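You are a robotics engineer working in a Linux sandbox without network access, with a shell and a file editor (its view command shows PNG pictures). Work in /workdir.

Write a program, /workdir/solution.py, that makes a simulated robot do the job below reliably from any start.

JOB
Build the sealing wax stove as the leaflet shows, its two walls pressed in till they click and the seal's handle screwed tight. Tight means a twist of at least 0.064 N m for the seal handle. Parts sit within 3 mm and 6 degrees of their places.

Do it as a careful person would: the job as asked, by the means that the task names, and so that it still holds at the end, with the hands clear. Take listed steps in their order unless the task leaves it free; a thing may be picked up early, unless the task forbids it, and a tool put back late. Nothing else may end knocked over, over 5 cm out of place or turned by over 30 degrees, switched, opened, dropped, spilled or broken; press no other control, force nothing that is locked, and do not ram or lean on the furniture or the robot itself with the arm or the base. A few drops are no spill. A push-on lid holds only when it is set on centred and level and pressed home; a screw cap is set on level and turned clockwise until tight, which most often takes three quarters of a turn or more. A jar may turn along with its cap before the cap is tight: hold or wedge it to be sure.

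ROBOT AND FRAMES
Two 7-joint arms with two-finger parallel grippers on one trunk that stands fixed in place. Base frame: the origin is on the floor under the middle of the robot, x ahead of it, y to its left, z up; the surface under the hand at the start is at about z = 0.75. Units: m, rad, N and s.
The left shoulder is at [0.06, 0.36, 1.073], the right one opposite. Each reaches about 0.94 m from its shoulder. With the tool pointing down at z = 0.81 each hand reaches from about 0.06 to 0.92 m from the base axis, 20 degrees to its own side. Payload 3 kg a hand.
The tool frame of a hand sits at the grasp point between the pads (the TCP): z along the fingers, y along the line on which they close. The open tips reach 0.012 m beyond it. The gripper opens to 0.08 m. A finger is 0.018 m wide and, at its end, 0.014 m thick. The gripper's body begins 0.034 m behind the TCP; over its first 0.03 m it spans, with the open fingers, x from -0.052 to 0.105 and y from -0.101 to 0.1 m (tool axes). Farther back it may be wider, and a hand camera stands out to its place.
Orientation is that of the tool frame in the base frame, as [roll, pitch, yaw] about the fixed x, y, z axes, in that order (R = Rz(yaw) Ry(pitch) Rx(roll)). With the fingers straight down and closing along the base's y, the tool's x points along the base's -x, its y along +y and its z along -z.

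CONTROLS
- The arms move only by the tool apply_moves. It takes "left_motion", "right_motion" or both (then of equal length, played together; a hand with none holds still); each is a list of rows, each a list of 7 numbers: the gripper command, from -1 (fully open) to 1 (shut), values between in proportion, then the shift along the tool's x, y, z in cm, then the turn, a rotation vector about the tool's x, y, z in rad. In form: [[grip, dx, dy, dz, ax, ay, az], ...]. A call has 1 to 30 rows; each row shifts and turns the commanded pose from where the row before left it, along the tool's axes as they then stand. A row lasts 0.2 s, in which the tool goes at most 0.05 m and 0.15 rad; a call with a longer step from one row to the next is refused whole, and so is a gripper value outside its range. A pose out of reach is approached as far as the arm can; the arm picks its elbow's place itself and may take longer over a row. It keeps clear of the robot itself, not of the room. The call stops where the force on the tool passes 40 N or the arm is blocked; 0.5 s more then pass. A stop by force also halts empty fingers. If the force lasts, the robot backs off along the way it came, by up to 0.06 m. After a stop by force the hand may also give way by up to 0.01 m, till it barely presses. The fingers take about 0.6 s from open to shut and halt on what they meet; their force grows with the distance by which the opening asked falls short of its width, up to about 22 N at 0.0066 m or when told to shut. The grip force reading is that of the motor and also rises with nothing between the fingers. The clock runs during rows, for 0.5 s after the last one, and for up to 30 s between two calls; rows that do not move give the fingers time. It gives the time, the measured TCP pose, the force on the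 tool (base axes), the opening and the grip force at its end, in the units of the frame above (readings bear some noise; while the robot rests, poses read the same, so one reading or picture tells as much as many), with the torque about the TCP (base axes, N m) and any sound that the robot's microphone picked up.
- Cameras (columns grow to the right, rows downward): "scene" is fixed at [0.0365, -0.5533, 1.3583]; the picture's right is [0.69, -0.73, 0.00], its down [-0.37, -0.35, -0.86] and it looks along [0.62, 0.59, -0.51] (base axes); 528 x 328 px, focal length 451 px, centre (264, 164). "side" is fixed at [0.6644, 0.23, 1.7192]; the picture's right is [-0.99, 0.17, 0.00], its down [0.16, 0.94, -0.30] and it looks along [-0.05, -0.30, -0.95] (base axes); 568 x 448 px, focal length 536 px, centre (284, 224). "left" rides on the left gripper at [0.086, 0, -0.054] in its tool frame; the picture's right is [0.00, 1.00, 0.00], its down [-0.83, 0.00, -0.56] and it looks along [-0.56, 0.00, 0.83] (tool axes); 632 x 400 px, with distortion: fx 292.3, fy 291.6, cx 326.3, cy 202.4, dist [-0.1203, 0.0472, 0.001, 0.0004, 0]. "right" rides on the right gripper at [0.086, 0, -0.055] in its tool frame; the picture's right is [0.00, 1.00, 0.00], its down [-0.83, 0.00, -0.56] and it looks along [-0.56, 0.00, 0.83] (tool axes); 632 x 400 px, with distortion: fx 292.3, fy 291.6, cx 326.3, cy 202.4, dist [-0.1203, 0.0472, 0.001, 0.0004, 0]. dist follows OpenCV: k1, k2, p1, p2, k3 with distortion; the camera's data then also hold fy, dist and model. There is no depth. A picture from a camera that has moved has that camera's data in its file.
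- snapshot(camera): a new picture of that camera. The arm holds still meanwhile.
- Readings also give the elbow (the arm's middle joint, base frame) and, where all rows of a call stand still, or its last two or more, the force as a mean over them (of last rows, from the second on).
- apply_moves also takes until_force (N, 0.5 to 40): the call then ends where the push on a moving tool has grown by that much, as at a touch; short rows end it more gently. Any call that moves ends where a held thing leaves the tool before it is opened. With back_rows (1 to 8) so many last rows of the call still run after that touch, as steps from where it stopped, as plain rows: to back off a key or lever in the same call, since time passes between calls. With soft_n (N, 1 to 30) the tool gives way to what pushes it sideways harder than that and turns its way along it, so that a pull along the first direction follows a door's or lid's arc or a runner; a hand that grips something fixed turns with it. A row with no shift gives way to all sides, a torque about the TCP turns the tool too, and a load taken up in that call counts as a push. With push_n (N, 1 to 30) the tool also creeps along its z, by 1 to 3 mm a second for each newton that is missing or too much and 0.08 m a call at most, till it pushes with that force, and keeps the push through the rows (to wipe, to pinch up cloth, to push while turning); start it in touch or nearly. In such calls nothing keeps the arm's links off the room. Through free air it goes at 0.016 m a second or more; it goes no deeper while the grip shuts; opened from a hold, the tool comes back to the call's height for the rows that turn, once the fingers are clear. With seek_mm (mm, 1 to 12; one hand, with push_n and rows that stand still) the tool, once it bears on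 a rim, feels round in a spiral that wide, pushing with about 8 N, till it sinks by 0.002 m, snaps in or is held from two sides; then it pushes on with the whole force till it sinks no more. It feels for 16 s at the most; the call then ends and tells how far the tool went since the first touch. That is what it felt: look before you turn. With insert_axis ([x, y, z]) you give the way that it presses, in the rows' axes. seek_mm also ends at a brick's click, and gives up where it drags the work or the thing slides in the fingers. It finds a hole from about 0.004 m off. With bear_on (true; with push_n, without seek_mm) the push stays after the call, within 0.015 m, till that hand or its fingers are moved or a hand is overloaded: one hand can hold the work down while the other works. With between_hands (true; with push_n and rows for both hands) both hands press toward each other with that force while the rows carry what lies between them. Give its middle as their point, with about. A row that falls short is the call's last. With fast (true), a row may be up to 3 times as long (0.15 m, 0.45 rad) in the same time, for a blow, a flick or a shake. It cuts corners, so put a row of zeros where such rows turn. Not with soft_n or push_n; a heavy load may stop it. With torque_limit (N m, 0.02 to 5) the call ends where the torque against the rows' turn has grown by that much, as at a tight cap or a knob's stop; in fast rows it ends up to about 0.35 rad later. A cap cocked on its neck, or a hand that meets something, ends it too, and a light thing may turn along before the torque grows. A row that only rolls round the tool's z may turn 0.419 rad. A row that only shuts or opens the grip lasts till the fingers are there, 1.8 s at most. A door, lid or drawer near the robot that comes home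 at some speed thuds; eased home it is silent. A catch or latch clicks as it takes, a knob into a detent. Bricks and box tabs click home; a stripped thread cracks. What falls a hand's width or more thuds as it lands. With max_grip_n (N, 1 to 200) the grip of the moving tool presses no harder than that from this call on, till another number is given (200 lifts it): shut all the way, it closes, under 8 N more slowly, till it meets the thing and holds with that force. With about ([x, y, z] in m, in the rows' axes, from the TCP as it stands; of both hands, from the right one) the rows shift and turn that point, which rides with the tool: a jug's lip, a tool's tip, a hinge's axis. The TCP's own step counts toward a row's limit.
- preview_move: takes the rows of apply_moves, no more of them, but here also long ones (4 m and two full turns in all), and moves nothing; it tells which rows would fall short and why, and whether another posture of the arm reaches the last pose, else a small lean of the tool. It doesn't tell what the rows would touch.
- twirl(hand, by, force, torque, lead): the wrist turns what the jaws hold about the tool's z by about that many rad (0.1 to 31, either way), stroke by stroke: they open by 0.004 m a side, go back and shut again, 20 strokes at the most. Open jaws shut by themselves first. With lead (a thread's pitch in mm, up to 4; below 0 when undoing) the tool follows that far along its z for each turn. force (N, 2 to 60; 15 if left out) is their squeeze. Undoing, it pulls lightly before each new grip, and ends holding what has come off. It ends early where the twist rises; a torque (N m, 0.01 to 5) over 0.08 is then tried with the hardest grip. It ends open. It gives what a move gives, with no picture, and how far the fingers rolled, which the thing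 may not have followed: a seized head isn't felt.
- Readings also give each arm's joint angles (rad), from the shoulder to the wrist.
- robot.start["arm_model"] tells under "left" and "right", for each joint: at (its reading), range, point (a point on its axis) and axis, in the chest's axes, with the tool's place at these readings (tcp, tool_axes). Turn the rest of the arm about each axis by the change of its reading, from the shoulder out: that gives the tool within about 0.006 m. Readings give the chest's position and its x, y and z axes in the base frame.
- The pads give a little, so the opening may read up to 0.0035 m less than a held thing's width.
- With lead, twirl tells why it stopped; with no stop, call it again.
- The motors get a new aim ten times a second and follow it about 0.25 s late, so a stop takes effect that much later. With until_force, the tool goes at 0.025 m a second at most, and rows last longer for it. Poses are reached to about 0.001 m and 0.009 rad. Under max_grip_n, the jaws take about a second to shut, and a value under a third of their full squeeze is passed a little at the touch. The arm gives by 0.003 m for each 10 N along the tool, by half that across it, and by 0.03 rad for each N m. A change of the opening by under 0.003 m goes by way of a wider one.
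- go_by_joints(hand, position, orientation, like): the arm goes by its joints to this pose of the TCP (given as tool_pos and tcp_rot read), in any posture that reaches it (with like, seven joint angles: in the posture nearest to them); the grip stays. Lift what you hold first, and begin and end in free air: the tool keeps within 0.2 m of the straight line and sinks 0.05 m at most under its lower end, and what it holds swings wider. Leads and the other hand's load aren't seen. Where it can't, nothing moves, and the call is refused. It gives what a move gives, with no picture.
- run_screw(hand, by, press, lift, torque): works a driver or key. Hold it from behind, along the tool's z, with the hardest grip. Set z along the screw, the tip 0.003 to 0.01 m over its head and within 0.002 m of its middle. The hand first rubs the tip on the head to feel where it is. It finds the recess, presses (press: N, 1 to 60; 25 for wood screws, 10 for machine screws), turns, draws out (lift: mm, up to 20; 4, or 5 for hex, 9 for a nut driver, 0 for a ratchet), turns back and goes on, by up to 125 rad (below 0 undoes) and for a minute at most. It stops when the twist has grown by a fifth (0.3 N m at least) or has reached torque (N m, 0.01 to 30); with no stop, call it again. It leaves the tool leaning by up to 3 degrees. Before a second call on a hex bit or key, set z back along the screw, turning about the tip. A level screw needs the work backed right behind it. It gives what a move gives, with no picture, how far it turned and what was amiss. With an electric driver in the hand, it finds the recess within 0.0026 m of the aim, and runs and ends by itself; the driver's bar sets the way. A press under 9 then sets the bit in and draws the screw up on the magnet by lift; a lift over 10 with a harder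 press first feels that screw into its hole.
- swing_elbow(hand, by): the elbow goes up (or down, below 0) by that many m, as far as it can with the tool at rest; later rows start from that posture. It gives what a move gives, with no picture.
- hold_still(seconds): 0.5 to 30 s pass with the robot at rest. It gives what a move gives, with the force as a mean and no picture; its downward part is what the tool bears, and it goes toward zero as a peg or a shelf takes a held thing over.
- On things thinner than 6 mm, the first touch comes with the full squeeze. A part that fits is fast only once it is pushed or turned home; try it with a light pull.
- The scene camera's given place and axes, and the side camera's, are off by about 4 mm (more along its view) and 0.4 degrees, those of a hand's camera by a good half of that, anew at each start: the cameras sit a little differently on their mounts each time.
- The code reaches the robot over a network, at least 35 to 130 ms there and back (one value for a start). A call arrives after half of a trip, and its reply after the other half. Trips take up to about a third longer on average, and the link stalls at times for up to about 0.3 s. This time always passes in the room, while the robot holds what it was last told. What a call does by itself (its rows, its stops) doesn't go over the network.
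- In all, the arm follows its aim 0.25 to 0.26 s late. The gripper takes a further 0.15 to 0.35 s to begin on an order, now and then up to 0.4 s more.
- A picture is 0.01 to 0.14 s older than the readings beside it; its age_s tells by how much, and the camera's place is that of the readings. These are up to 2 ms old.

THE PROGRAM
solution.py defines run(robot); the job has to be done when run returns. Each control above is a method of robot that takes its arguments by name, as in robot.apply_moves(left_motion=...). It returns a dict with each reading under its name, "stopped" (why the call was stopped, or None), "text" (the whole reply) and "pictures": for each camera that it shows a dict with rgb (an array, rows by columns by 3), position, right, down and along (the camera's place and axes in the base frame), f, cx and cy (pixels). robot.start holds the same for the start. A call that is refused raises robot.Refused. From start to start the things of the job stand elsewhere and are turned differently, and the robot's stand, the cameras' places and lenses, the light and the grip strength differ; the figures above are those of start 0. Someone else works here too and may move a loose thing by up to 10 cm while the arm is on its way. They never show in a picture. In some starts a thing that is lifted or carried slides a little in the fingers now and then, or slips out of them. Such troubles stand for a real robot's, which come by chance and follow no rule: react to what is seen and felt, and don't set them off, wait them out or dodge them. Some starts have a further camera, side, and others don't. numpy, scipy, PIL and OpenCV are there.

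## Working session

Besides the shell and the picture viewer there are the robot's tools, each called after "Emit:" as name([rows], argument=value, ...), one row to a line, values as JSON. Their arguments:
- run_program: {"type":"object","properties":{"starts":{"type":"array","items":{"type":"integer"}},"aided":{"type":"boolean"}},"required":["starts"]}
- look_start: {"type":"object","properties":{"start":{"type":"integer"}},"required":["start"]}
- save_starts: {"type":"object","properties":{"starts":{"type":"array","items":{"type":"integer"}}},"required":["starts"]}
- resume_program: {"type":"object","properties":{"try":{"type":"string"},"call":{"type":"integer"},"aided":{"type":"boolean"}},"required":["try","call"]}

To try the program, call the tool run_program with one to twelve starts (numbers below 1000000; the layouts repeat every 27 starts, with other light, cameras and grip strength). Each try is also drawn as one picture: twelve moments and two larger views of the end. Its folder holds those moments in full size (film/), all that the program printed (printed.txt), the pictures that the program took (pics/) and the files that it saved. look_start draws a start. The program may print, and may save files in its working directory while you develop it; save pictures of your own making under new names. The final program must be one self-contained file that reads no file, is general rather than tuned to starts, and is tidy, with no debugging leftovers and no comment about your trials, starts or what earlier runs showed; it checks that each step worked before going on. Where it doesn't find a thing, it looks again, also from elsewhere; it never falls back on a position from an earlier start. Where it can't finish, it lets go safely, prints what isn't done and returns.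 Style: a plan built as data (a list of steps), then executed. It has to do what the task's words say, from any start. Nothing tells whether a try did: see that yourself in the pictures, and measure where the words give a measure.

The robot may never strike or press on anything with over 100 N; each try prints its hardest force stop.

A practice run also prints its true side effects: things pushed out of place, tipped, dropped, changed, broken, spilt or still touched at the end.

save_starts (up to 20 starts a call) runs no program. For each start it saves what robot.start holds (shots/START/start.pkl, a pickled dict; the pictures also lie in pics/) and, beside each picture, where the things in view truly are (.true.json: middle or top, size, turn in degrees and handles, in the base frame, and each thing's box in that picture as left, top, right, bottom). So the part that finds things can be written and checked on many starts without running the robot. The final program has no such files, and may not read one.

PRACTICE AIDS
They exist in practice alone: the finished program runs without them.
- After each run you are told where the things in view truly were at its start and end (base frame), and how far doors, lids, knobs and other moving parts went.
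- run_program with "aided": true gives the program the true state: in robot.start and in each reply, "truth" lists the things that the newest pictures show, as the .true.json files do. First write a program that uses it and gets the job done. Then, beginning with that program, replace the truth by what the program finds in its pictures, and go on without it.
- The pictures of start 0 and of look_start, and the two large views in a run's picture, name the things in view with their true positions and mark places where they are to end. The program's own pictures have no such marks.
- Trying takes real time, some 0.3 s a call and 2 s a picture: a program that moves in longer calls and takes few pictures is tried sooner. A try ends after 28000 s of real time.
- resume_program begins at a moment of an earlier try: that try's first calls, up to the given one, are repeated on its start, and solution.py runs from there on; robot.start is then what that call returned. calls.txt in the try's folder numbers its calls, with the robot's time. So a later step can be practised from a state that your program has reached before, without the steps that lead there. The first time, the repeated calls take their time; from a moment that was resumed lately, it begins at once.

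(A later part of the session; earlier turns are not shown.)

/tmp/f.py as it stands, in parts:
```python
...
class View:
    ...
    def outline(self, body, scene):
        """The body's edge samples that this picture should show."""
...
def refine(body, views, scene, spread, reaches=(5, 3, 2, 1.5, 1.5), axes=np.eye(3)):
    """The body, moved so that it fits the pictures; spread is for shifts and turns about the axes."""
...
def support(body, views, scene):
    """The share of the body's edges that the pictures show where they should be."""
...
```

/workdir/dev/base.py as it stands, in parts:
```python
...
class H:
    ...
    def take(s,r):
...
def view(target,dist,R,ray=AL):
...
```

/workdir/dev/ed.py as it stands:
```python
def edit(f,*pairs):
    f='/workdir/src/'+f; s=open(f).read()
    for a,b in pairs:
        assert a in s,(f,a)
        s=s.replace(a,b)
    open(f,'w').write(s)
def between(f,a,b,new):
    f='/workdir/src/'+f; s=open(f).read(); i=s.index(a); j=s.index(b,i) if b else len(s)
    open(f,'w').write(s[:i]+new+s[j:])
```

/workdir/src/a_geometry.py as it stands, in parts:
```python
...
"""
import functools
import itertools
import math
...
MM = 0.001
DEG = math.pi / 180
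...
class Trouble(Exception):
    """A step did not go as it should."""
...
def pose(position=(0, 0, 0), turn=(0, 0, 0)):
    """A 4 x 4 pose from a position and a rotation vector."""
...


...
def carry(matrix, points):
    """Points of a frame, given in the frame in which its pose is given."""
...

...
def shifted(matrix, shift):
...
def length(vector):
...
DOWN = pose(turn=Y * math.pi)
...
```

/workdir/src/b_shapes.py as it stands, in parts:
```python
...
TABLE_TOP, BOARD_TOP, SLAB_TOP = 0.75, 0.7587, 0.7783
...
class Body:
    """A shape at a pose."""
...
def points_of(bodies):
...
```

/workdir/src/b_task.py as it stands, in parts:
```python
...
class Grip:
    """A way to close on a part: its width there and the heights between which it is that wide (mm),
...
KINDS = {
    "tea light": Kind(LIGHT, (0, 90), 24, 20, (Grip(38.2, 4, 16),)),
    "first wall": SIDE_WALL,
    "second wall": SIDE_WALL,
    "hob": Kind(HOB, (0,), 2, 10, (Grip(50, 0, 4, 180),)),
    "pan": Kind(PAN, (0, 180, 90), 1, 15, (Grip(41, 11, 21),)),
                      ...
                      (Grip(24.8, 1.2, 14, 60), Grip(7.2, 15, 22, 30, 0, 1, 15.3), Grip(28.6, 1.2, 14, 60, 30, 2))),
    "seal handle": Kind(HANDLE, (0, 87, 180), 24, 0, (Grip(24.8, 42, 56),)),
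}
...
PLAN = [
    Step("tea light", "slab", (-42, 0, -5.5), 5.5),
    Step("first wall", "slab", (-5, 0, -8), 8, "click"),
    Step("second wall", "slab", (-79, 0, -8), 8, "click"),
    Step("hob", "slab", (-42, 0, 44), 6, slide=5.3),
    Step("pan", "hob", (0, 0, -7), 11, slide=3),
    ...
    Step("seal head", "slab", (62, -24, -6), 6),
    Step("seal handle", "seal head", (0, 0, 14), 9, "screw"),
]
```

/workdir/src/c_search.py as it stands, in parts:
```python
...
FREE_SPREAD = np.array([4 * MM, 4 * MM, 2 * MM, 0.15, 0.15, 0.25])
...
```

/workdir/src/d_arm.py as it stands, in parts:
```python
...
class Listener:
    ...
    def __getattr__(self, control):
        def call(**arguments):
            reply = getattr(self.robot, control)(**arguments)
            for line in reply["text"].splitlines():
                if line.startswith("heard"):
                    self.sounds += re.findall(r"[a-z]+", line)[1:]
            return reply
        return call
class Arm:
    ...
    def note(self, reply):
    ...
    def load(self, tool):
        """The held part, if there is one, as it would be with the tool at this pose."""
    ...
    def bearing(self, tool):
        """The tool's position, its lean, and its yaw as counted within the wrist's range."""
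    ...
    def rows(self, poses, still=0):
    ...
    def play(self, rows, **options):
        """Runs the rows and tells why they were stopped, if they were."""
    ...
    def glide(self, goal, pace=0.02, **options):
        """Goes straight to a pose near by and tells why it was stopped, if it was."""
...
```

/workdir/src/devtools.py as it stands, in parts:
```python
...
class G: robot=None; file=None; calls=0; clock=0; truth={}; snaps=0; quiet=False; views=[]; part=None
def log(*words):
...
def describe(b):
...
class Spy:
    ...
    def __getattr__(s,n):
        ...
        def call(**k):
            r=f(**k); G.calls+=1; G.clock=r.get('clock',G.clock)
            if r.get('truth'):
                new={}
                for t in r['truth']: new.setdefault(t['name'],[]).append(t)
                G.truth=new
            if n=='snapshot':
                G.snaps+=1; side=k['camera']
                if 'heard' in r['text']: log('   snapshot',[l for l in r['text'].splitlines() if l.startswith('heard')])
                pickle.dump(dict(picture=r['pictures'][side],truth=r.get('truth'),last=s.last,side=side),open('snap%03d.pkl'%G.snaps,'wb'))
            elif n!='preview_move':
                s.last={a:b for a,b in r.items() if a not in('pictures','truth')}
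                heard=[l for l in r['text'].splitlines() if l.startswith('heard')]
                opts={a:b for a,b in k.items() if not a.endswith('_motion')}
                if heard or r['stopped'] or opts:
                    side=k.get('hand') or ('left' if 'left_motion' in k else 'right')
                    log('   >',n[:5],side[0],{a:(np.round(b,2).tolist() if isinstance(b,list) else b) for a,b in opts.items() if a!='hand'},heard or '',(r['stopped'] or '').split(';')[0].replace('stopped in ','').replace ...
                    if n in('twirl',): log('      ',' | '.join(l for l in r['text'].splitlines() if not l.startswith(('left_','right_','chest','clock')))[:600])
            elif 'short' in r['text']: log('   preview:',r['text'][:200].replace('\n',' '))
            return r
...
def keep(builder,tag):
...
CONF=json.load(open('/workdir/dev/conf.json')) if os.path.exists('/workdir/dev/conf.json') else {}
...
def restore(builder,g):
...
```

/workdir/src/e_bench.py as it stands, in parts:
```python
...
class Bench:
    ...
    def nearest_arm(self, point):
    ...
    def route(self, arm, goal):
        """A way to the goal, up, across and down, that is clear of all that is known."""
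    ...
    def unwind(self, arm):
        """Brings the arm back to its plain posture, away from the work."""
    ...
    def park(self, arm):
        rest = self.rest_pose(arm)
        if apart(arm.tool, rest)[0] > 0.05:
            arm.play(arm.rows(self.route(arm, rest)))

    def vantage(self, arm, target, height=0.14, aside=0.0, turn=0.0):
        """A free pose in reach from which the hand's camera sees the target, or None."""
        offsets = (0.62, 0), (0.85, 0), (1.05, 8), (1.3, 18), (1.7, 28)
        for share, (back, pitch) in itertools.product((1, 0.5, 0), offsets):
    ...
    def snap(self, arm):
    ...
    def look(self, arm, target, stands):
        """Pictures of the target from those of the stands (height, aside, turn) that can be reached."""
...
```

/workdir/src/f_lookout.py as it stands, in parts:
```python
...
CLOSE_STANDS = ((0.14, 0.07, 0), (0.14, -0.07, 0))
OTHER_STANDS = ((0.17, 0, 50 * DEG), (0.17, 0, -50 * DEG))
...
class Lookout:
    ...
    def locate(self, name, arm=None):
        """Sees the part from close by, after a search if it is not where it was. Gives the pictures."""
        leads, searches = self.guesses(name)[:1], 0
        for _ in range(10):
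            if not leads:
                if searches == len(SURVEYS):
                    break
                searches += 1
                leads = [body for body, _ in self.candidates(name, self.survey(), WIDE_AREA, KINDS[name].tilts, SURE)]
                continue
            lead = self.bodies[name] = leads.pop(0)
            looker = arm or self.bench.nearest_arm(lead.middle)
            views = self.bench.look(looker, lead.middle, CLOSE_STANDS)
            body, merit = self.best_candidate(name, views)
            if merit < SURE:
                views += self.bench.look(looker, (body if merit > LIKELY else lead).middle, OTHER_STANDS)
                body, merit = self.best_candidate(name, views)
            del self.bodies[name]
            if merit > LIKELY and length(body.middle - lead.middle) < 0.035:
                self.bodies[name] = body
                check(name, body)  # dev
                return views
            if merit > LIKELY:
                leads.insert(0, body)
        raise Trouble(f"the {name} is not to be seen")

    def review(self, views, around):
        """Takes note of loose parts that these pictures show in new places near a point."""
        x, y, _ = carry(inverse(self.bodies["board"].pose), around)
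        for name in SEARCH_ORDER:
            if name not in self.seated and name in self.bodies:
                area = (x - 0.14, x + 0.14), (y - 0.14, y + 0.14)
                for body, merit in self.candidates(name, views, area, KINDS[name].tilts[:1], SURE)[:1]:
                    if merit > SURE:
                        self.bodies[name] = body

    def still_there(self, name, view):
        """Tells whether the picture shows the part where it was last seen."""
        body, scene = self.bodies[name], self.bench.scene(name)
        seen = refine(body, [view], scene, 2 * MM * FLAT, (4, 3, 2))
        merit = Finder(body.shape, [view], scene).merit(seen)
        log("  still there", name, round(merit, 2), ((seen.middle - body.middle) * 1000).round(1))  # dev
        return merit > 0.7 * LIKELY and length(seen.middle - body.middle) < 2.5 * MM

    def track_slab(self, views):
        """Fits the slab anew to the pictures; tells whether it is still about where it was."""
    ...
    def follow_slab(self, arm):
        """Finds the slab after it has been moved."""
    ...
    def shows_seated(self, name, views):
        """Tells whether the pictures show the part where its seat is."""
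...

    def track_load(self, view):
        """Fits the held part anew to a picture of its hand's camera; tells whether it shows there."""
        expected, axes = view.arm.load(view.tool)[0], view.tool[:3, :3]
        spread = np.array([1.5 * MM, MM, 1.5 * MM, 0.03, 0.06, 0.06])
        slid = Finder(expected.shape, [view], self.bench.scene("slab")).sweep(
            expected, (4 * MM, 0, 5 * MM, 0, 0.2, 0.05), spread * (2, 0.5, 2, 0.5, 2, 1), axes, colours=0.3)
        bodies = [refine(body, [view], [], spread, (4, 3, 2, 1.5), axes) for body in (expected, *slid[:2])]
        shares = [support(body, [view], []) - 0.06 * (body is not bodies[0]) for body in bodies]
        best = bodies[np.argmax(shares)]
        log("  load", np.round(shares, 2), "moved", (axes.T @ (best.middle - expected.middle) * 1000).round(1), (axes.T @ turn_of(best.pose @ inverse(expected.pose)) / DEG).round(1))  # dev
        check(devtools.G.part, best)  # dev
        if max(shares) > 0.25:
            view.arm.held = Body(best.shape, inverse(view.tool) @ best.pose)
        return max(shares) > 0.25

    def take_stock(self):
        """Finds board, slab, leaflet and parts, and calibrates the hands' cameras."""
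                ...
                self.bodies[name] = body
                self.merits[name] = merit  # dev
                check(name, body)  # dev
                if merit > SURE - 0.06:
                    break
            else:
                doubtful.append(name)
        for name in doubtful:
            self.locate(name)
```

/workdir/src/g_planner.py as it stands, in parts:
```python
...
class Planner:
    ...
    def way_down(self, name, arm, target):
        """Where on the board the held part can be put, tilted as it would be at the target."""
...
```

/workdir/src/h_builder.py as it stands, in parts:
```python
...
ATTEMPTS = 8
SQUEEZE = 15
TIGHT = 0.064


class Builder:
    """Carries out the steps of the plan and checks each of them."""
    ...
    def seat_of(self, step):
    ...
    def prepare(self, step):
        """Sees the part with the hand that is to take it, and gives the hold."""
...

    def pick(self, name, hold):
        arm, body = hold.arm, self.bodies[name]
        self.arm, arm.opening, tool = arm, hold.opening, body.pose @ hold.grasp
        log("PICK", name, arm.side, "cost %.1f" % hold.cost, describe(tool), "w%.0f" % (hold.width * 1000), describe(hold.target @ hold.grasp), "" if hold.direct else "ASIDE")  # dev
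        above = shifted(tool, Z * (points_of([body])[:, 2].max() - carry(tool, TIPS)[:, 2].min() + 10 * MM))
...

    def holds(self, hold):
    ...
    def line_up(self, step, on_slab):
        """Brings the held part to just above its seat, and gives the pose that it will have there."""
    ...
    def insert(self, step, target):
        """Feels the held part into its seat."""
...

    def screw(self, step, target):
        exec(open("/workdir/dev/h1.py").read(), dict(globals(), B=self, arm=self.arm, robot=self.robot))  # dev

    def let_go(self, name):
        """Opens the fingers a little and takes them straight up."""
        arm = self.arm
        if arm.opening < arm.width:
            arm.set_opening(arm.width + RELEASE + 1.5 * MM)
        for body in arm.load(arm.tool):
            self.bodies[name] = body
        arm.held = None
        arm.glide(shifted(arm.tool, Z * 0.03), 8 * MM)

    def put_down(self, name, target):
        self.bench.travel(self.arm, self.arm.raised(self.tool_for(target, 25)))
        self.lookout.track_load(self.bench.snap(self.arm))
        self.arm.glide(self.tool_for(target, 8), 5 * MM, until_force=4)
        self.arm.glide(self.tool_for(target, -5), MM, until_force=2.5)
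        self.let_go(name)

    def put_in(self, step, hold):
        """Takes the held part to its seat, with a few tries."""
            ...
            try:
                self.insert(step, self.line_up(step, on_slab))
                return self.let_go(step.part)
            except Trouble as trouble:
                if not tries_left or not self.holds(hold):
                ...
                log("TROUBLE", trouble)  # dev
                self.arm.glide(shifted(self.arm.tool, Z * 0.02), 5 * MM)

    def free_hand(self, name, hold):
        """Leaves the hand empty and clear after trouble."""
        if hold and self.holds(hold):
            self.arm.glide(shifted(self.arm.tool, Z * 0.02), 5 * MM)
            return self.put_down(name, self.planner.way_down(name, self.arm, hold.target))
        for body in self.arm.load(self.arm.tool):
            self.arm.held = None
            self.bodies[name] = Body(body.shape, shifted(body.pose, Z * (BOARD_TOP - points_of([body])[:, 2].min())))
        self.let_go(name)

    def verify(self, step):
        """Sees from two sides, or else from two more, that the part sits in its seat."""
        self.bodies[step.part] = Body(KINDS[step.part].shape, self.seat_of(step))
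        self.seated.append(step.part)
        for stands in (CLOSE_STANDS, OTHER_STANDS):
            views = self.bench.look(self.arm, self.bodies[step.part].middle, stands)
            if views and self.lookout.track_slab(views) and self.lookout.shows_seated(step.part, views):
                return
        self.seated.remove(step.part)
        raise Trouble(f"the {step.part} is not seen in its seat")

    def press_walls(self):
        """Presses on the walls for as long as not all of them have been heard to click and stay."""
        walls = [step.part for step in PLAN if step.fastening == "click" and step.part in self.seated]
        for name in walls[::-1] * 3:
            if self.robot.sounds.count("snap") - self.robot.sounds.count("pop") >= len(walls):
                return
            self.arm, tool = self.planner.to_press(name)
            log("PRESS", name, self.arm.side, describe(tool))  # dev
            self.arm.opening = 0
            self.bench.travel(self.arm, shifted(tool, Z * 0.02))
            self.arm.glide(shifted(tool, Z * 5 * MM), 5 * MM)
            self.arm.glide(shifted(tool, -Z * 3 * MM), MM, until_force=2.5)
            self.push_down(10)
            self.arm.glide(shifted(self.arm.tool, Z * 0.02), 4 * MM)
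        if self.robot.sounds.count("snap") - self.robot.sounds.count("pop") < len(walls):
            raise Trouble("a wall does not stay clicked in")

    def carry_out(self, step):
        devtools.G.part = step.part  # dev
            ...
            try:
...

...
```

```bash
cd /workdir/src; PYTHONPATH=/workdir/dev python - <<'E'
from ed import *
edit('b_task.py',("Grip(24.8, 42, 56)","Grip(24.8, 41, 51)"),('(0, 0, 14), 9, "screw"','(0, 0, 14.5), 8.5, "screw"'))
edit('d_arm.py',('''            reply = getattr(self.robot, control)(**arguments)
''','''            try:
                reply = getattr(self.robot, control)(**arguments)
            except self.robot.Refused as refusal:
                raise Trouble(f"{control} was refused: {refusal}") from refusal
'''))
edit('e_bench.py',('''            arm.play(arm.rows(self.route(arm, rest)))
''','''            try:
                arm.play(arm.rows(self.route(arm, rest)))
            except Trouble:
                self.unwind(arm)
'''))
between('f_lookout.py','    def review(','    def still_there','')
edit('f_lookout.py',('''    def track_load(''','''    def is_covered(self, name, views):
        """Tells whether other things hide most of the part in these pictures."""
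        shown, whole = (sum(len(view.outline(self.bodies[name], scene)) for view in views)
                        for scene in (self.bench.scene(name), self.bench.scene(name, *self.seated)))
        return shown < 0.5 * whole

    def track_on_stud(self, name, seat, view):
        """Fits the part to a picture at all heights over its seat; tells whether it shows there."""
        scene, spread = self.bench.scene(name), FREE_SPREAD * (0.2, 0.2, 0.5, 0.2, 0.2, 0)
        bodies = [refine(Body(KINDS[name].shape, shifted(seat, Z * height * MM)), [view], scene, spread, (3, 2, 1.5))
                  for height in range(0, 10, 2)]
        shares = [support(body, [view], scene) for body in bodies]
        self.bodies[name] = bodies[np.argmax(shares)]
        log("  on stud", np.round(shares, 2), describe(self.bodies[name]), "gap %.1f" % ((self.bodies[name].pose - seat)[2, 3] * 1000))  # dev
        return max(shares) > 0.3

    def track_load('''),
('''            self.locate(name)
''','''            with contextlib.suppress(Trouble):
                self.locate(name)
'''))
edit('a_geometry.py',("import functools\n","import collections\nimport contextlib\nimport functools\n"))
edit('h_builder.py',("TIGHT = 0.064\n","TWIST, PITCH = 0.12, 1.25\n"),
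("    def pick(self, name, hold):\n","    def grasp(self, name, hold):\n"),
('''        del self.bodies[name]
        if arm.glide(shifted(arm.tool, Z * 0.02), 5 * MM) or not self.holds(hold):
            raise Trouble(f"the {name} did not come up with the hand")
''','''        del self.bodies[name]

    def lift(self):
        return self.arm.glide(shifted(self.arm.tool, Z * 0.02), 5 * MM)
'''),
("                self.arm.glide(shifted(self.arm.tool, Z * 0.02), 5 * MM)\n","                self.lift()\n"),
("            self.arm.glide(shifted(self.arm.tool, Z * 0.02), 4 * MM)\n","            self.lift()\n"))
between('h_builder.py','    def screw(','    def let_go','''    def screw(self, step, target):
        """Turns the held part down its stud till it sits there and twice withstands the twist."""
        arm, by, held_fast = self.arm, 4, 0
        arm.held = None
        for _ in range(9):
            reply = arm.note(self.robot.twirl(hand=arm.side, by=by, force=SQUEEZE, torque=TWIST, lead=PITCH))
            arm.opening = arm.width
            if not self.lookout.track_on_stud(step.part, target, self.bench.snap(arm)):
                raise Trouble(f"the {step.part} did not stay on its stud")
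            gap = max(0, (self.bodies[step.part].pose - target)[2, 3] / MM)
            held_fast = held_fast + 1 if "twist" in (reply["stopped"] or "") and gap < 2 else 0
            if held_fast == 2:
                return
            by = min(18, 6 + gap / PITCH * 2 * math.pi)
            grip = carry(target, Z * (KINDS[step.part].grips[0].high - 3 + gap / 2) * MM)
            arm.glide(pose(grip, Z * arm.bearing(arm.tool)[6]) @ DOWN)
        raise Trouble(f"the {step.part} does not get tight")

''')
between('h_builder.py','    def free_hand(','    def verify','''    def free_hand(self, name, hold):
        """Leaves the hand empty and clear after trouble."""
        arm = self.arm
        if hold and self.holds(hold):
            with contextlib.suppress(Trouble):
                self.lift()
                return self.put_down(name, self.planner.way_down(name, arm, hold.target))
        for body in arm.load(arm.tool):
            fall = Z * (TABLE_TOP - points_of([body])[:, 2].min())
            if self.holds(hold):
                arm.glide(shifted(arm.tool, fall), 2 * MM, until_force=2.5)
            else:
                self.bodies[name], arm.held = Body(body.shape, shifted(body.pose, fall)), None
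        self.let_go(name)

''')
between('h_builder.py','    def verify(','    def press_walls','''    def verify(self, step):
        """Sees from two sides, or else from two more, whether the part sits in its seat."""
        for stands in (CLOSE_STANDS, OTHER_STANDS):
            views = self.bench.look(self.arm, self.bodies[step.part].middle, stands)
            if views and not self.lookout.track_slab(views):
                self.lookout.follow_slab(self.arm)
            elif views and self.lookout.shows_seated(step.part, views):
                return True
        print(f"The {step.part} is not seen in its seat.")
        log("TROUBLE not in seat", step.part)  # dev
        self.seated.remove(step.part)
        return False

    def inspect(self):
        """Tells whether all that has been fitted is still seen in its place."""
        middle = self.bodies["slab"].middle + Z * 0.03
        self.arm = self.bench.nearest_arm(middle)
        views = self.bench.look(self.arm, middle, CLOSE_STANDS)
        if not self.lookout.track_slab(views):
            self.lookout.follow_slab(self.arm)
        return all([self.lookout.is_covered(step.part, views) or self.lookout.shows_seated(step.part, views)
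                    or self.verify(step) for step in PLAN if step.part in self.seated])

''')
between('h_builder.py','    def carry_out(',None,'''    def is_on_stud(self, step):
        offset = (self.bodies[step.part].pose - self.seat_of(step))[:3, 3]
        return step.fastening == "screw" and length(offset) < 12 * MM and self.bodies[step.part].tilt < 10 * DEG

    def attempt(self, step):
        """One try at a step. It may end with the part put down where it is easier to take."""
        hold = None
        try:
            hold = self.prepare(step)
            started = self.is_on_stud(step)
            self.grasp(step.part, hold)
            if started:
                self.screw(step, self.seat_of(step))
            elif self.lift() or not self.holds(hold):
                raise Trouble(f"the {step.part} did not come up with the hand")
            elif hold.direct:
                self.put_in(step, hold)
            else:
                return self.put_down(step.part, hold.target)
            self.let_go(step.part)
            self.bodies[step.part] = Body(KINDS[step.part].shape, self.seat_of(step))
            self.seated.append(step.part)
            self.verify(step)
        except Trouble as trouble:
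            print(f"Trying again, as {trouble}.")
            log("TROUBLE", trouble)  # dev
            self.free_hand(step.part, hold)
            if hold and self.seated:
                self.inspect()

    def open_steps(self):
        return [step for step in PLAN if step.part not in self.seated
                and step.part in devtools.CONF.get('only', step.part)  # dev
                ]

    def build(self):
        if not devtools.restore(self, globals()):  # dev
            self.lookout.take_stock()
        attempts = collections.Counter()
        while self.open_steps() or not self.inspect():
            step = self.open_steps()[0]
            attempts[step] += 1
            if attempts[step] > ATTEMPTS:
                raise Trouble(f"the {step.part} could not be fitted")
            devtools.G.part = step.part; devtools.keep(self, step.part)  # dev
            self.attempt(step)
            self.press_walls()


def run(robot):
    robot = devtools.Spy(robot)  # dev
    builder = Builder(robot)
    try:
        builder.build()
        print("The stove is built.")
    except Trouble as trouble:
        print(f"Stopped, as {trouble}. Not done: {', '.join(step.part for step in builder.open_steps()) or 'the last check'}.")
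    for arm in builder.bench.arms:
        with contextlib.suppress(Trouble):
            builder.bench.park(arm)
''')
edit('h_builder.py',('''                self.insert(step, self.line_up(step, on_slab))
                return self.let_go(step.part)
''','''                return self.insert(step, self.line_up(step, on_slab))
'''),("        if arm.opening < arm.width:\n","        if arm.opening < arm.width - 2 * MM:\n"))
E
cd ..; cat > dev/report.py <<'E'
"""python dev/report.py 017 : short account of each try of a run"""
import sys,glob,re
for d in sorted(glob.glob('/workdir/runs/%s_start*'%sys.argv[1]),key=lambda d:int(d.split('start')[-1])):
    L=open(d+'/log.txt').read().split('\n'); o=[]
    for l in L:
        m=re.match(r'\s*([\d.]+) c(\d+) s(\d+) (.*)',l)
        if not m: continue
        t,c,s,r=m.groups()
        if r.startswith('STATE'): o.append('|'+r[6:].split(' call')[0].split()[-1][:4])
        if r.startswith('PICK'): o.append(r.split(' cost')[0][-5:].strip()[0]+('^' if 'ASIDE' in r else ''))
        if r.startswith('TROUBLE'): o.append('!!s%s[%s]'%(s,r[8:].replace('the ','')[:60]))
        if r.startswith('PRESS'): o.append('PRESS')
        for h in re.findall(r"heard: ([^']*)",r): o.append('<'+h+'>')
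        if 'preview:' in r: o.append('~')
    print(d.split('start')[-1],' '.join(o),t+'s')
E
python build.py dev; python -c "import solution"
```

```text
dev 1828 lines
```

Emit:
run_program(starts=[0,1,3,8,10,11,12,18,22,23,24,25], aided=true)

```text
start 0: the program ran to its end; ended at 885 s after 299 calls; force stops 0; side effects: none; picture: runs/017_start0/film.png
truly, at the start (base frame, m): stone slab middle [0.657, -0.094, 0.769], turned -167.0 degrees; tea light middle [0.614, -0.253, 0.767], turned 112.0 degrees; hob plate middle [0.584, 0.203, 0.769], turned -88.0 degrees; melting pan middle [0.55, 0.045, 0.769], turned -169.0 degrees; wax bead pot middle [0.677, -0.256, 0.773], turned -41.0 degrees; six-sided seal head middle [0.529, -0.207, 0.766], turned -144.0 degrees; side wall middle [0.694, 0.236, 0.788], turned -88.0 degrees; side wall middle [0.695, 0.176, 0.788], turned -88.0 degrees; seal handle middle [0.737, -0.354, 0.781], turned -7.0 degrees; blue project board middle [0.645, -0.001, 0.759], turned -88.0 degrees; wax stove leaflet middle [0.887, -0.09, 0.883], turned -92.0 degrees
truly, at the end (base frame, m): stone slab middle [0.657, -0.094, 0.769], turned -167.0 degrees; tea light middle [0.697, -0.084, 0.781], turned 97.0 degrees; hob plate middle [0.698, -0.084, 0.824], turned 13.0 degrees; melting pan middle [0.694, -0.072, 0.825], turned -165.0 degrees; wax bead pot middle [0.601, -0.132, 0.787], turned -41.0 degrees; six-sided seal head middle [0.591, -0.085, 0.784], turned -106.0 degrees; side wall middle [0.733, -0.076, 0.799], turned 13.0 degrees; side wall middle [0.661, -0.093, 0.799], turned -167.0 degrees; seal handle middle [0.591, -0.085, 0.818], turned -6.0 degrees
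The stove is built.

start 1: the simulator could not run this start; take another

start 3: the simulator could not run this start; take another

start 8: the program did not end by itself; ended at 225 s after 62 calls; force stops 0; side effects: none; picture: runs/017_start8/film.png
truly, at the start (base frame, m): stone slab middle [0.534, -0.104, 0.769], turned 9.0 degrees; tea light middle [0.643, -0.201, 0.767], turned 171.0 degrees; hob plate middle [0.494, 0.147, 0.769], turned -89.0 degrees; melting pan middle [0.525, -0.25, 0.769], turned -10.0 degrees; wax bead pot middle [0.409, -0.271, 0.766], turned 93.0 degrees; six-sided seal head middle [0.41, -0.219, 0.76], turned 150.0 degrees; side wall middle [0.603, 0.178, 0.788], turned -89.0 degrees; side wall middle [0.604, 0.118, 0.788], turned -89.0 degrees; seal handle middle [0.543, -0.315, 0.79], turned -89.0 degrees; index card middle [0.74, 0.19, 0.751], turned -87.0 degrees; blue project board middle [0.551, -0.057, 0.759], turned -89.0 degrees; wax stove leaflet middle [0.785, -0.09, 0.883], turned -90.0 degrees; index card middle [0.86, 0.19, 0.751], turned -90.0 degrees
truly, at the end (base frame, m): stone slab middle [0.534, -0.104, 0.769], turned 9.0 degrees; tea light middle [0.643, -0.201, 0.767], turned 171.0 degrees; hob plate middle [0.494, 0.147, 0.769], turned -89.0 degrees; melting pan middle [0.525, -0.25, 0.769], turned -10.0 degrees; wax bead pot middle [0.409, -0.271, 0.766], turned 93.0 degrees; six-sided seal head middle [0.41, -0.219, 0.76], turned 150.0 degrees; side wall middle [0.603, 0.178, 0.788], turned -89.0 degrees; side wall middle [0.604, 0.118, 0.788], turned -89.0 degrees; seal handle middle [0.543, -0.315, 0.79], turned -89.0 degrees; wax stove leaflet middle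 [0.785, -0.09, 0.883], turned -90.0 degrees; blue project board middle [0.551, -0.057, 0.759], turned -89.0 degrees; pond sticker pack middle [0.861, -0.53, 0.769], turned -135.0 degrees; lilac sticker pack middle [0.861, -0.532, 0.769], turned -135.0 degrees; night sticker pack middle [0.863, -0.535, 0.771], turned -135.0 degrees; tulip sticker pack middle [0.866, -0.542, 0.776], turned -135.0 degrees; moon sticker pack middle [0.888, -0.523, 0.775], turned -135.0 degrees

start 10: the simulator could not run this start; take another

start 11: the program did not end by itself; ended at 41 s after 36 calls; force stops 0; side effects: none; picture: runs/017_start11/film.png
truly, at the start (base frame, m): stone slab middle [0.701, 0.096, 0.769], turned 90.0 degrees; tea light middle [0.547, -0.1, 0.767], turned -141.0 degrees; hob plate middle [0.597, 0.251, 0.769], turned -91.0 degrees; melting pan middle [0.607, -0.184, 0.769], turned -117.0 degrees; wax bead pot middle [0.747, -0.249, 0.769], turned 180.0 degrees; six-sided seal head middle [0.523, -0.18, 0.765], turned -39.0 degrees; side wall middle [0.707, 0.28, 0.788], turned -91.0 degrees; side wall middle [0.707, 0.22, 0.788], turned -91.0 degrees; seal handle middle [0.725, -0.189, 0.79], turned 130.0 degrees; index card middle [0.84, 0.29, 0.751], turned -87.0 degrees; wax stove leaflet middle [0.878, -0.013, 0.883], turned -91.0 degrees; blue project board middle [0.65, 0.046, 0.759], turned -91.0 degrees
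truly, at the end (base frame, m): stone slab middle [0.701, 0.096, 0.769], turned 90.0 degrees; tea light middle [0.547, -0.1, 0.767], turned -141.0 degrees; hob plate middle [0.597, 0.251, 0.769], turned -91.0 degrees; melting pan middle [0.607, -0.184, 0.769], turned -117.0 degrees; wax bead pot middle [0.747, -0.249, 0.769], turned 180.0 degrees; six-sided seal head middle [0.523, -0.18, 0.765], turned -39.0 degrees; side wall middle [0.707, 0.28, 0.788], turned -91.0 degrees; side wall middle [0.707, 0.22, 0.788], turned -91.0 degrees; seal handle middle [0.725, -0.189, 0.79], turned 130.0 degrees; blue project board middle [0.65, 0.046, 0.759], turned -91.0 degrees; wax stove leaflet middle [0.878, -0.013, 0.883], turned -91.0 degrees; index card middle [0.84, 0.29, 0.751], turned -87.0 degrees; index card middle [0.96, 0.29, 0.751], turned -90.0 degrees; cardboard offcut middle [1.03, -0.11, 0.752], turned -60.0 degrees; block eraser middle [1.07, -0.04, 0.759], turned -70.0 degrees
truly, parts that move: wax warmer switch slides from 0 (shut) to 12 (open) mm: 0 at the start, 0 to 0 on the way, 0 at the end

start 12: the simulator could not run this start; take another

start 18: the program ran to its end; ended at 1094 s after 399 calls; force stops 9, the hardest at 50 N; side effects: none; picture: runs/017_start18/film.png
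truly, at the start (base frame, m): stone slab middle [0.718, -0.06, 0.769], turned -89.0 degrees; tea light middle [0.604, -0.022, 0.767], turned -140.0 degrees; hob plate middle [0.631, 0.144, 0.769], turned -89.0 degrees; melting pan middle [0.579, -0.105, 0.773], turned 69.0 degrees; wax bead pot middle [0.731, -0.369, 0.766], turned 0.0 degrees; six-sided seal head middle [0.732, -0.436, 0.761], turned 63.0 degrees; side wall middle [0.74, 0.176, 0.788], turned -89.0 degrees; side wall middle [0.741, 0.116, 0.788], turned -89.0 degrees; seal handle middle [0.661, -0.189, 0.79], turned -84.0 degrees; blue project board middle [0.688, -0.06, 0.759], turned -89.0 degrees; index card middle [0.89, 0.19, 0.751], turned -87.0 degrees
truly, at the end (base frame, m): stone slab middle [0.718, -0.059, 0.769], turned -89.0 degrees; tea light middle [0.718, -0.017, 0.781], turned -151.0 degrees; hob plate middle [0.718, -0.017, 0.824], turned 91.0 degrees; melting pan middle [0.705, -0.017, 0.825], turned -89.0 degrees; wax bead pot middle [0.743, -0.121, 0.787], turned -94.0 degrees; six-sided seal head middle [0.695, -0.122, 0.784], turned 91.0 degrees; side wall middle [0.717, 0.02, 0.799], turned -89.0 degrees; side wall middle [0.718, -0.054, 0.799], turned -89.0 degrees; seal handle middle [0.695, -0.122, 0.818], turned -81.0 degrees
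truly, parts that move: print key slides from 0 (shut) to 2 (open) mm: -0 at the start, -0 to -0 on the way, -0 at the end
Trying again, as the pot is no longer where it was.
Trying again, as the seal handle does not get tight.
The stove is built.

start 22: the program ran to its end; ended at 985 s after 340 calls; force stops 0; side effects: none; picture: runs/017_start22/film.png
truly, at the start (base frame, m): stone slab middle [0.755, -0.018, 0.769], turned -78.0 degrees; tea light middle [0.572, -0.107, 0.763], turned -41.0 degrees; hob plate middle [0.64, 0.185, 0.769], turned -90.0 degrees; melting pan middle [0.731, -0.245, 0.769], turned -23.0 degrees; wax bead pot middle [0.6, -0.043, 0.773], turned -11.0 degrees; six-sided seal head middle [0.799, -0.35, 0.761], turned 138.0 degrees; side wall middle [0.75, 0.215, 0.788], turned -90.0 degrees; side wall middle [0.75, 0.155, 0.788], turned -90.0 degrees; seal handle middle [0.729, -0.173, 0.79], turned 0.0 degrees; blue project board middle [0.695, -0.02, 0.759], turned -90.0 degrees; wax stove leaflet middle [0.935, -0.04, 0.883], turned -90.0 degrees; index card middle [0.89, 0.24, 0.751], turned -87.0 degrees
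truly, at the end (base frame, m): stone slab middle [0.754, -0.019, 0.769], turned -78.0 degrees; tea light middle [0.746, 0.023, 0.781], turned 16.0 degrees; hob plate middle [0.746, 0.023, 0.824], turned -78.0 degrees; melting pan middle [0.734, 0.021, 0.825], turned -77.0 degrees; wax bead pot middle [0.79, -0.074, 0.787], turned -40.0 degrees; six-sided seal head middle [0.743, -0.084, 0.784], turned 99.0 degrees; side wall middle [0.753, -0.014, 0.799], turned -78.0 degrees; side wall middle [0.738, 0.059, 0.799], turned -78.0 degrees; seal handle middle [0.743, -0.084, 0.818], turned -30.0 degrees
Trying again, as the right hand was stopped on its way: stopped in row 7 (right hand): the held thing left the tool; the commanded pose is now the measured one.
The stove is built.

start 23: the program ran to its end; ended at 1003 s after 335 calls; force stops 0; side effects: none; picture: runs/017_start23/film.png
truly, at the start (base frame, m): stone slab middle [0.675, 0.079, 0.769], turned -91.0 degrees; tea light middle [0.625, -0.095, 0.767], turned -161.0 degrees; hob plate middle [0.595, 0.286, 0.769], turned -91.0 degrees; melting pan middle [0.624, -0.224, 0.76], turned -15.0 degrees; wax bead pot middle [0.561, -0.054, 0.773], turned 169.0 degrees; six-sided seal head middle [0.565, 0.046, 0.77], turned -77.0 degrees; side wall middle [0.705, 0.313, 0.788], turned -91.0 degrees; side wall middle [0.704, 0.253, 0.788], turned -91.0 degrees; seal handle middle [0.681, -0.236, 0.762], turned 8.0 degrees; blue project board middle [0.645, 0.08, 0.759], turned -91.0 degrees; index card middle [0.84, 0.34, 0.751], turned -87.0 degrees; wax stove leaflet middle [0.874, 0.049, 0.883], turned -90.0 degrees
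truly, at the end (base frame, m): stone slab middle [0.674, 0.079, 0.769], turned -92.0 degrees; tea light middle [0.675, 0.12, 0.781], turned -158.0 degrees; hob plate middle [0.675, 0.12, 0.824], turned -92.0 degrees; melting pan middle [0.663, 0.12, 0.825], turned -92.0 degrees; wax bead pot middle [0.697, 0.016, 0.787], turned -117.0 degrees; six-sided seal head middle [0.648, 0.017, 0.784], turned -31.0 degrees; side wall middle [0.676, 0.158, 0.799], turned -91.0 degrees; side wall middle [0.674, 0.084, 0.799], turned -92.0 degrees; seal handle middle [0.648, 0.017, 0.818], turned 163.0 degrees
The stove is built.

start 24: the program ran to its end; ended at 1008 s after 338 calls; force stops 0; side effects: none; picture: runs/017_start24/film.png
truly, at the start (base frame, m): stone slab middle [0.706, 0.09, 0.769], turned 0.0 degrees; tea light middle [0.648, -0.046, 0.767], turned -60.0 degrees; hob plate middle [0.651, 0.242, 0.769], turned -90.0 degrees; melting pan middle [0.71, -0.199, 0.769], turned 9.0 degrees; wax bead pot middle [0.799, -0.23, 0.773], turned 56.0 degrees; six-sided seal head middle [0.767, -0.009, 0.77], turned -161.0 degrees; side wall middle [0.76, 0.272, 0.788], turned -90.0 degrees; side wall middle [0.761, 0.212, 0.788], turned -90.0 degrees; seal handle middle [0.571, -0.057, 0.781], turned -23.0 degrees; blue project board middle [0.706, 0.037, 0.759], turned -90.0 degrees; index card middle [0.89, 0.29, 0.751], turned -87.0 degrees; wax stove leaflet middle [0.935, 0.01, 0.883], turned -90.0 degrees
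truly, at the end (base frame, m): stone slab middle [0.706, 0.09, 0.769], turned 0.0 degrees; tea light middle [0.664, 0.089, 0.781], turned -29.0 degrees; hob plate middle [0.664, 0.089, 0.824], turned 0.0 degrees; melting pan middle [0.666, 0.077, 0.825], turned 7.0 degrees; wax bead pot middle [0.767, 0.114, 0.787], turned 149.0 degrees; six-sided seal head middle [0.768, 0.066, 0.784], turned -121.0 degrees; side wall middle [0.627, 0.09, 0.799], turned -180.0 degrees; side wall middle [0.701, 0.09, 0.799], turned -180.0 degrees; seal handle middle [0.768, 0.066, 0.818], turned -16.0 degrees
truly, parts that move: print key slides from 0 (shut) to 2 (open) mm: -0 at the start, -0 to -0 on the way, -0 at the end; printer power switch slides from 0 (shut) to 12 (open) mm: 0 at the start, 0 to 0 on the way, 0 at the end
The stove is built.

start 25: the program ran to its end; ended at 950 s after 376 calls; force stops 0; side effects: none; picture: runs/017_start25/film.png
truly, at the start (base frame, m): stone slab middle [0.584, -0.066, 0.769], turned -91.0 degrees; tea light middle [0.489, -0.125, 0.767], turned -175.0 degrees; hob plate middle [0.501, 0.139, 0.769], turned -91.0 degrees; melting pan middle [0.614, -0.421, 0.76], turned -127.0 degrees; wax bead pot middle [0.556, -0.202, 0.773], turned 62.0 degrees; six-sided seal head middle [0.481, 0.038, 0.77], turned 116.0 degrees; side wall middle [0.612, 0.168, 0.788], turned -91.0 degrees; side wall middle [0.611, 0.108, 0.788], turned -91.0 degrees; seal handle middle [0.427, -0.318, 0.781], turned -164.0 degrees; blue project board middle [0.554, -0.066, 0.759], turned -91.0 degrees; index card middle [0.74, 0.19, 0.751], turned -87.0 degrees; wax stove leaflet middle [0.785, -0.09, 0.883], turned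 -90.0 degrees; index card middle [0.86, 0.19, 0.751], turned -90.0 degrees
truly, at the end (base frame, m): stone slab middle [0.584, -0.067, 0.769], turned -91.0 degrees; tea light middle [0.584, -0.025, 0.781], turned -169.0 degrees; hob plate middle [0.584, -0.024, 0.824], turned -91.0 degrees; melting pan middle [0.571, -0.024, 0.825], turned -90.0 degrees; wax bead pot middle [0.607, -0.128, 0.787], turned -52.0 degrees; six-sided seal head middle [0.559, -0.128, 0.784], turned -150.0 degrees; side wall middle [0.585, 0.012, 0.799], turned -91.0 degrees; side wall middle [0.584, -0.062, 0.799], turned -90.0 degrees; seal handle middle [0.427, -0.318, 0.781], turned -164.0 degrees
truly, parts that move: print key slides from 0 (shut) to 2 (open) mm: -0 at the start, -0 to -0 on the way, -0 at the end
Trying again, as the pan is no longer where it was.
Trying again, as the left hand does not get to its place.
Trying again, as the left hand does not get to its place.
Trying again, as the left hand does not get to its place.
Trying again, as the left hand does not get to its place.
Trying again, as the left hand does not get to its place.
Trying again, as the left hand does not get to its place.
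Trying again, as the left hand does not get to its place.
Trying again, as the left hand does not get to its place.
Stopped, as the seal handle could not be fitted. Not done: seal handle.
```

```bash
cd /workdir; ls; ls runs | tail -30; wc -l src/*; python dev/report.py 017
```

```text
build.py
dev
pics
runs
shots
solution.py
src
start0
truth.py
010_start14
010_start18
010_start20
010_start22
010_start23
010_start3
010_start8
010_start9
011_start25
011_start9
012_start9
013_start9
014_start14
014_start20
015_start14
015_start20
016_start14
016_start20
017_start0
017_start1
017_start10
017_start11
017_start12
017_start18
017_start22
017_start23
017_start24
017_start25
017_start3
017_start8
      0 src/__pycache__
     92 src/a_geometry.py
    202 src/b_shapes.py
     71 src/b_task.py
    229 src/c_search.py
    225 src/c_vision.py
    151 src/d_arm.py
     69 src/devtools.py
    107 src/e_bench.py
    253 src/f_lookout.py
    232 src/g_planner.py
    275 src/h_builder.py
   1906 total
0 |ligh r |wall l <snap> |wall l <snap> |hob l |pan r |pot r |head r |hand r 878.5s
1  50.3s
3  43.4s
8 |ligh r 221.2s
10  49.6s
11  41.2s
12  40.8s
18 |ligh r |wall l <snap> |wall l <snap> |hob l |pan l |pot r^ !!s53[pot is no longer where it was] |pot r^ |pot r |head r |hand r !!s87[seal handle does not get tight] |hand r 1088.2s
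22 |ligh l |wall l <snap> |wall l <snap> |hob l |pan r |pot r |head r |hand r !!s67[right hand was stopped on its way: stopped in row 7 (right h] |hand r 978.3s
23 |ligh l |wall l <snap> |wall l <snap> |hob l <pop> PRESS <snap> |pan r |pot l |head l |hand r^ |hand r 996.2s
24 |ligh l |wall l <snap> |wall l <snap> |hob l |pan r |pot r^ |pot l |head l |hand l 1001.1s
25 |ligh l |wall l <snap> |wall l <snap> |hob r |pan r !!s46[pan is no longer where it was] |pan r |pot r |head r |hand ~ ~ !!s72[left hand does not get to its place] |hand ~ ~ !!s73[left hand does not get to its place] |hand ~ ~ !!s74[left hand does not get to its place] |hand ~ ~ !!s75[left hand does not get to its place] |hand ~ ~ !!s76[left hand does not get to its place] |hand ~ ~ !!s77[left hand does not get to its place] |hand ~ ~ !!s78[left hand does not get to its place] |hand ~ ~ ~ ~ !!s79[left hand does not get to its place] 940.4swc: src/__pycache__: Is a directory
```

```bash
cd /workdir; free -m; nproc; cat build.py
```

```text
               total        used        free      shared  buff/cache   available
Mem:            3984         371        3160          13         676        3613
Swap:              0           0           0
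2
"""python build.py dev  -> solution.py that imports the modules;  python build.py final -> self-contained file"""
import sys, glob, re, json
mode=sys.argv[1]
if mode=='dev':
    conf=dict(stop='stop' in sys.argv)
    for a in sys.argv[2:]:
        if a.startswith('resume='): t,c=a[7:].split(':'); conf['resume']=[t,int(c)]
        if a.startswith('only='): conf['only']=a[5:]
        if a.startswith('hook='): conf['hook']='/workdir/'+a[5:]
    json.dump(conf,open('/workdir/dev/conf.json','w'))
parts=[]
for f in sorted(glob.glob('/workdir/src/[a-z]_*.py')):
    out=[]; dedent=None
    for line in open(f).read().split('\n'):
        if re.match(r'from [a-z]_\w+ import \*',line): continue
        if mode=='final':
            indent=len(line)-len(line.lstrip())
            if dedent is not None and line.strip() and indent<=dedent: dedent=None
            if line.endswith('# dev'):
                if line.rstrip()[:-5].rstrip().endswith(':'): dedent=indent
                continue
            if dedent is not None and line.strip(): line=line[4:]
        out.append(line)
    parts.append('\n'.join(out).strip('\n'))
text='\n\n\n'.join(parts)+'\n'
if mode=='dev': text=text.replace('import devtools  # dev','import sys; sys.path.insert(0,"/workdir/src"); import devtools  # dev')
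open(sys.argv[2] if mode=='final' and len(sys.argv)>2 else '/workdir/solution.py','w').write(text)
print(mode,len(text.split('\n')),'lines')
```

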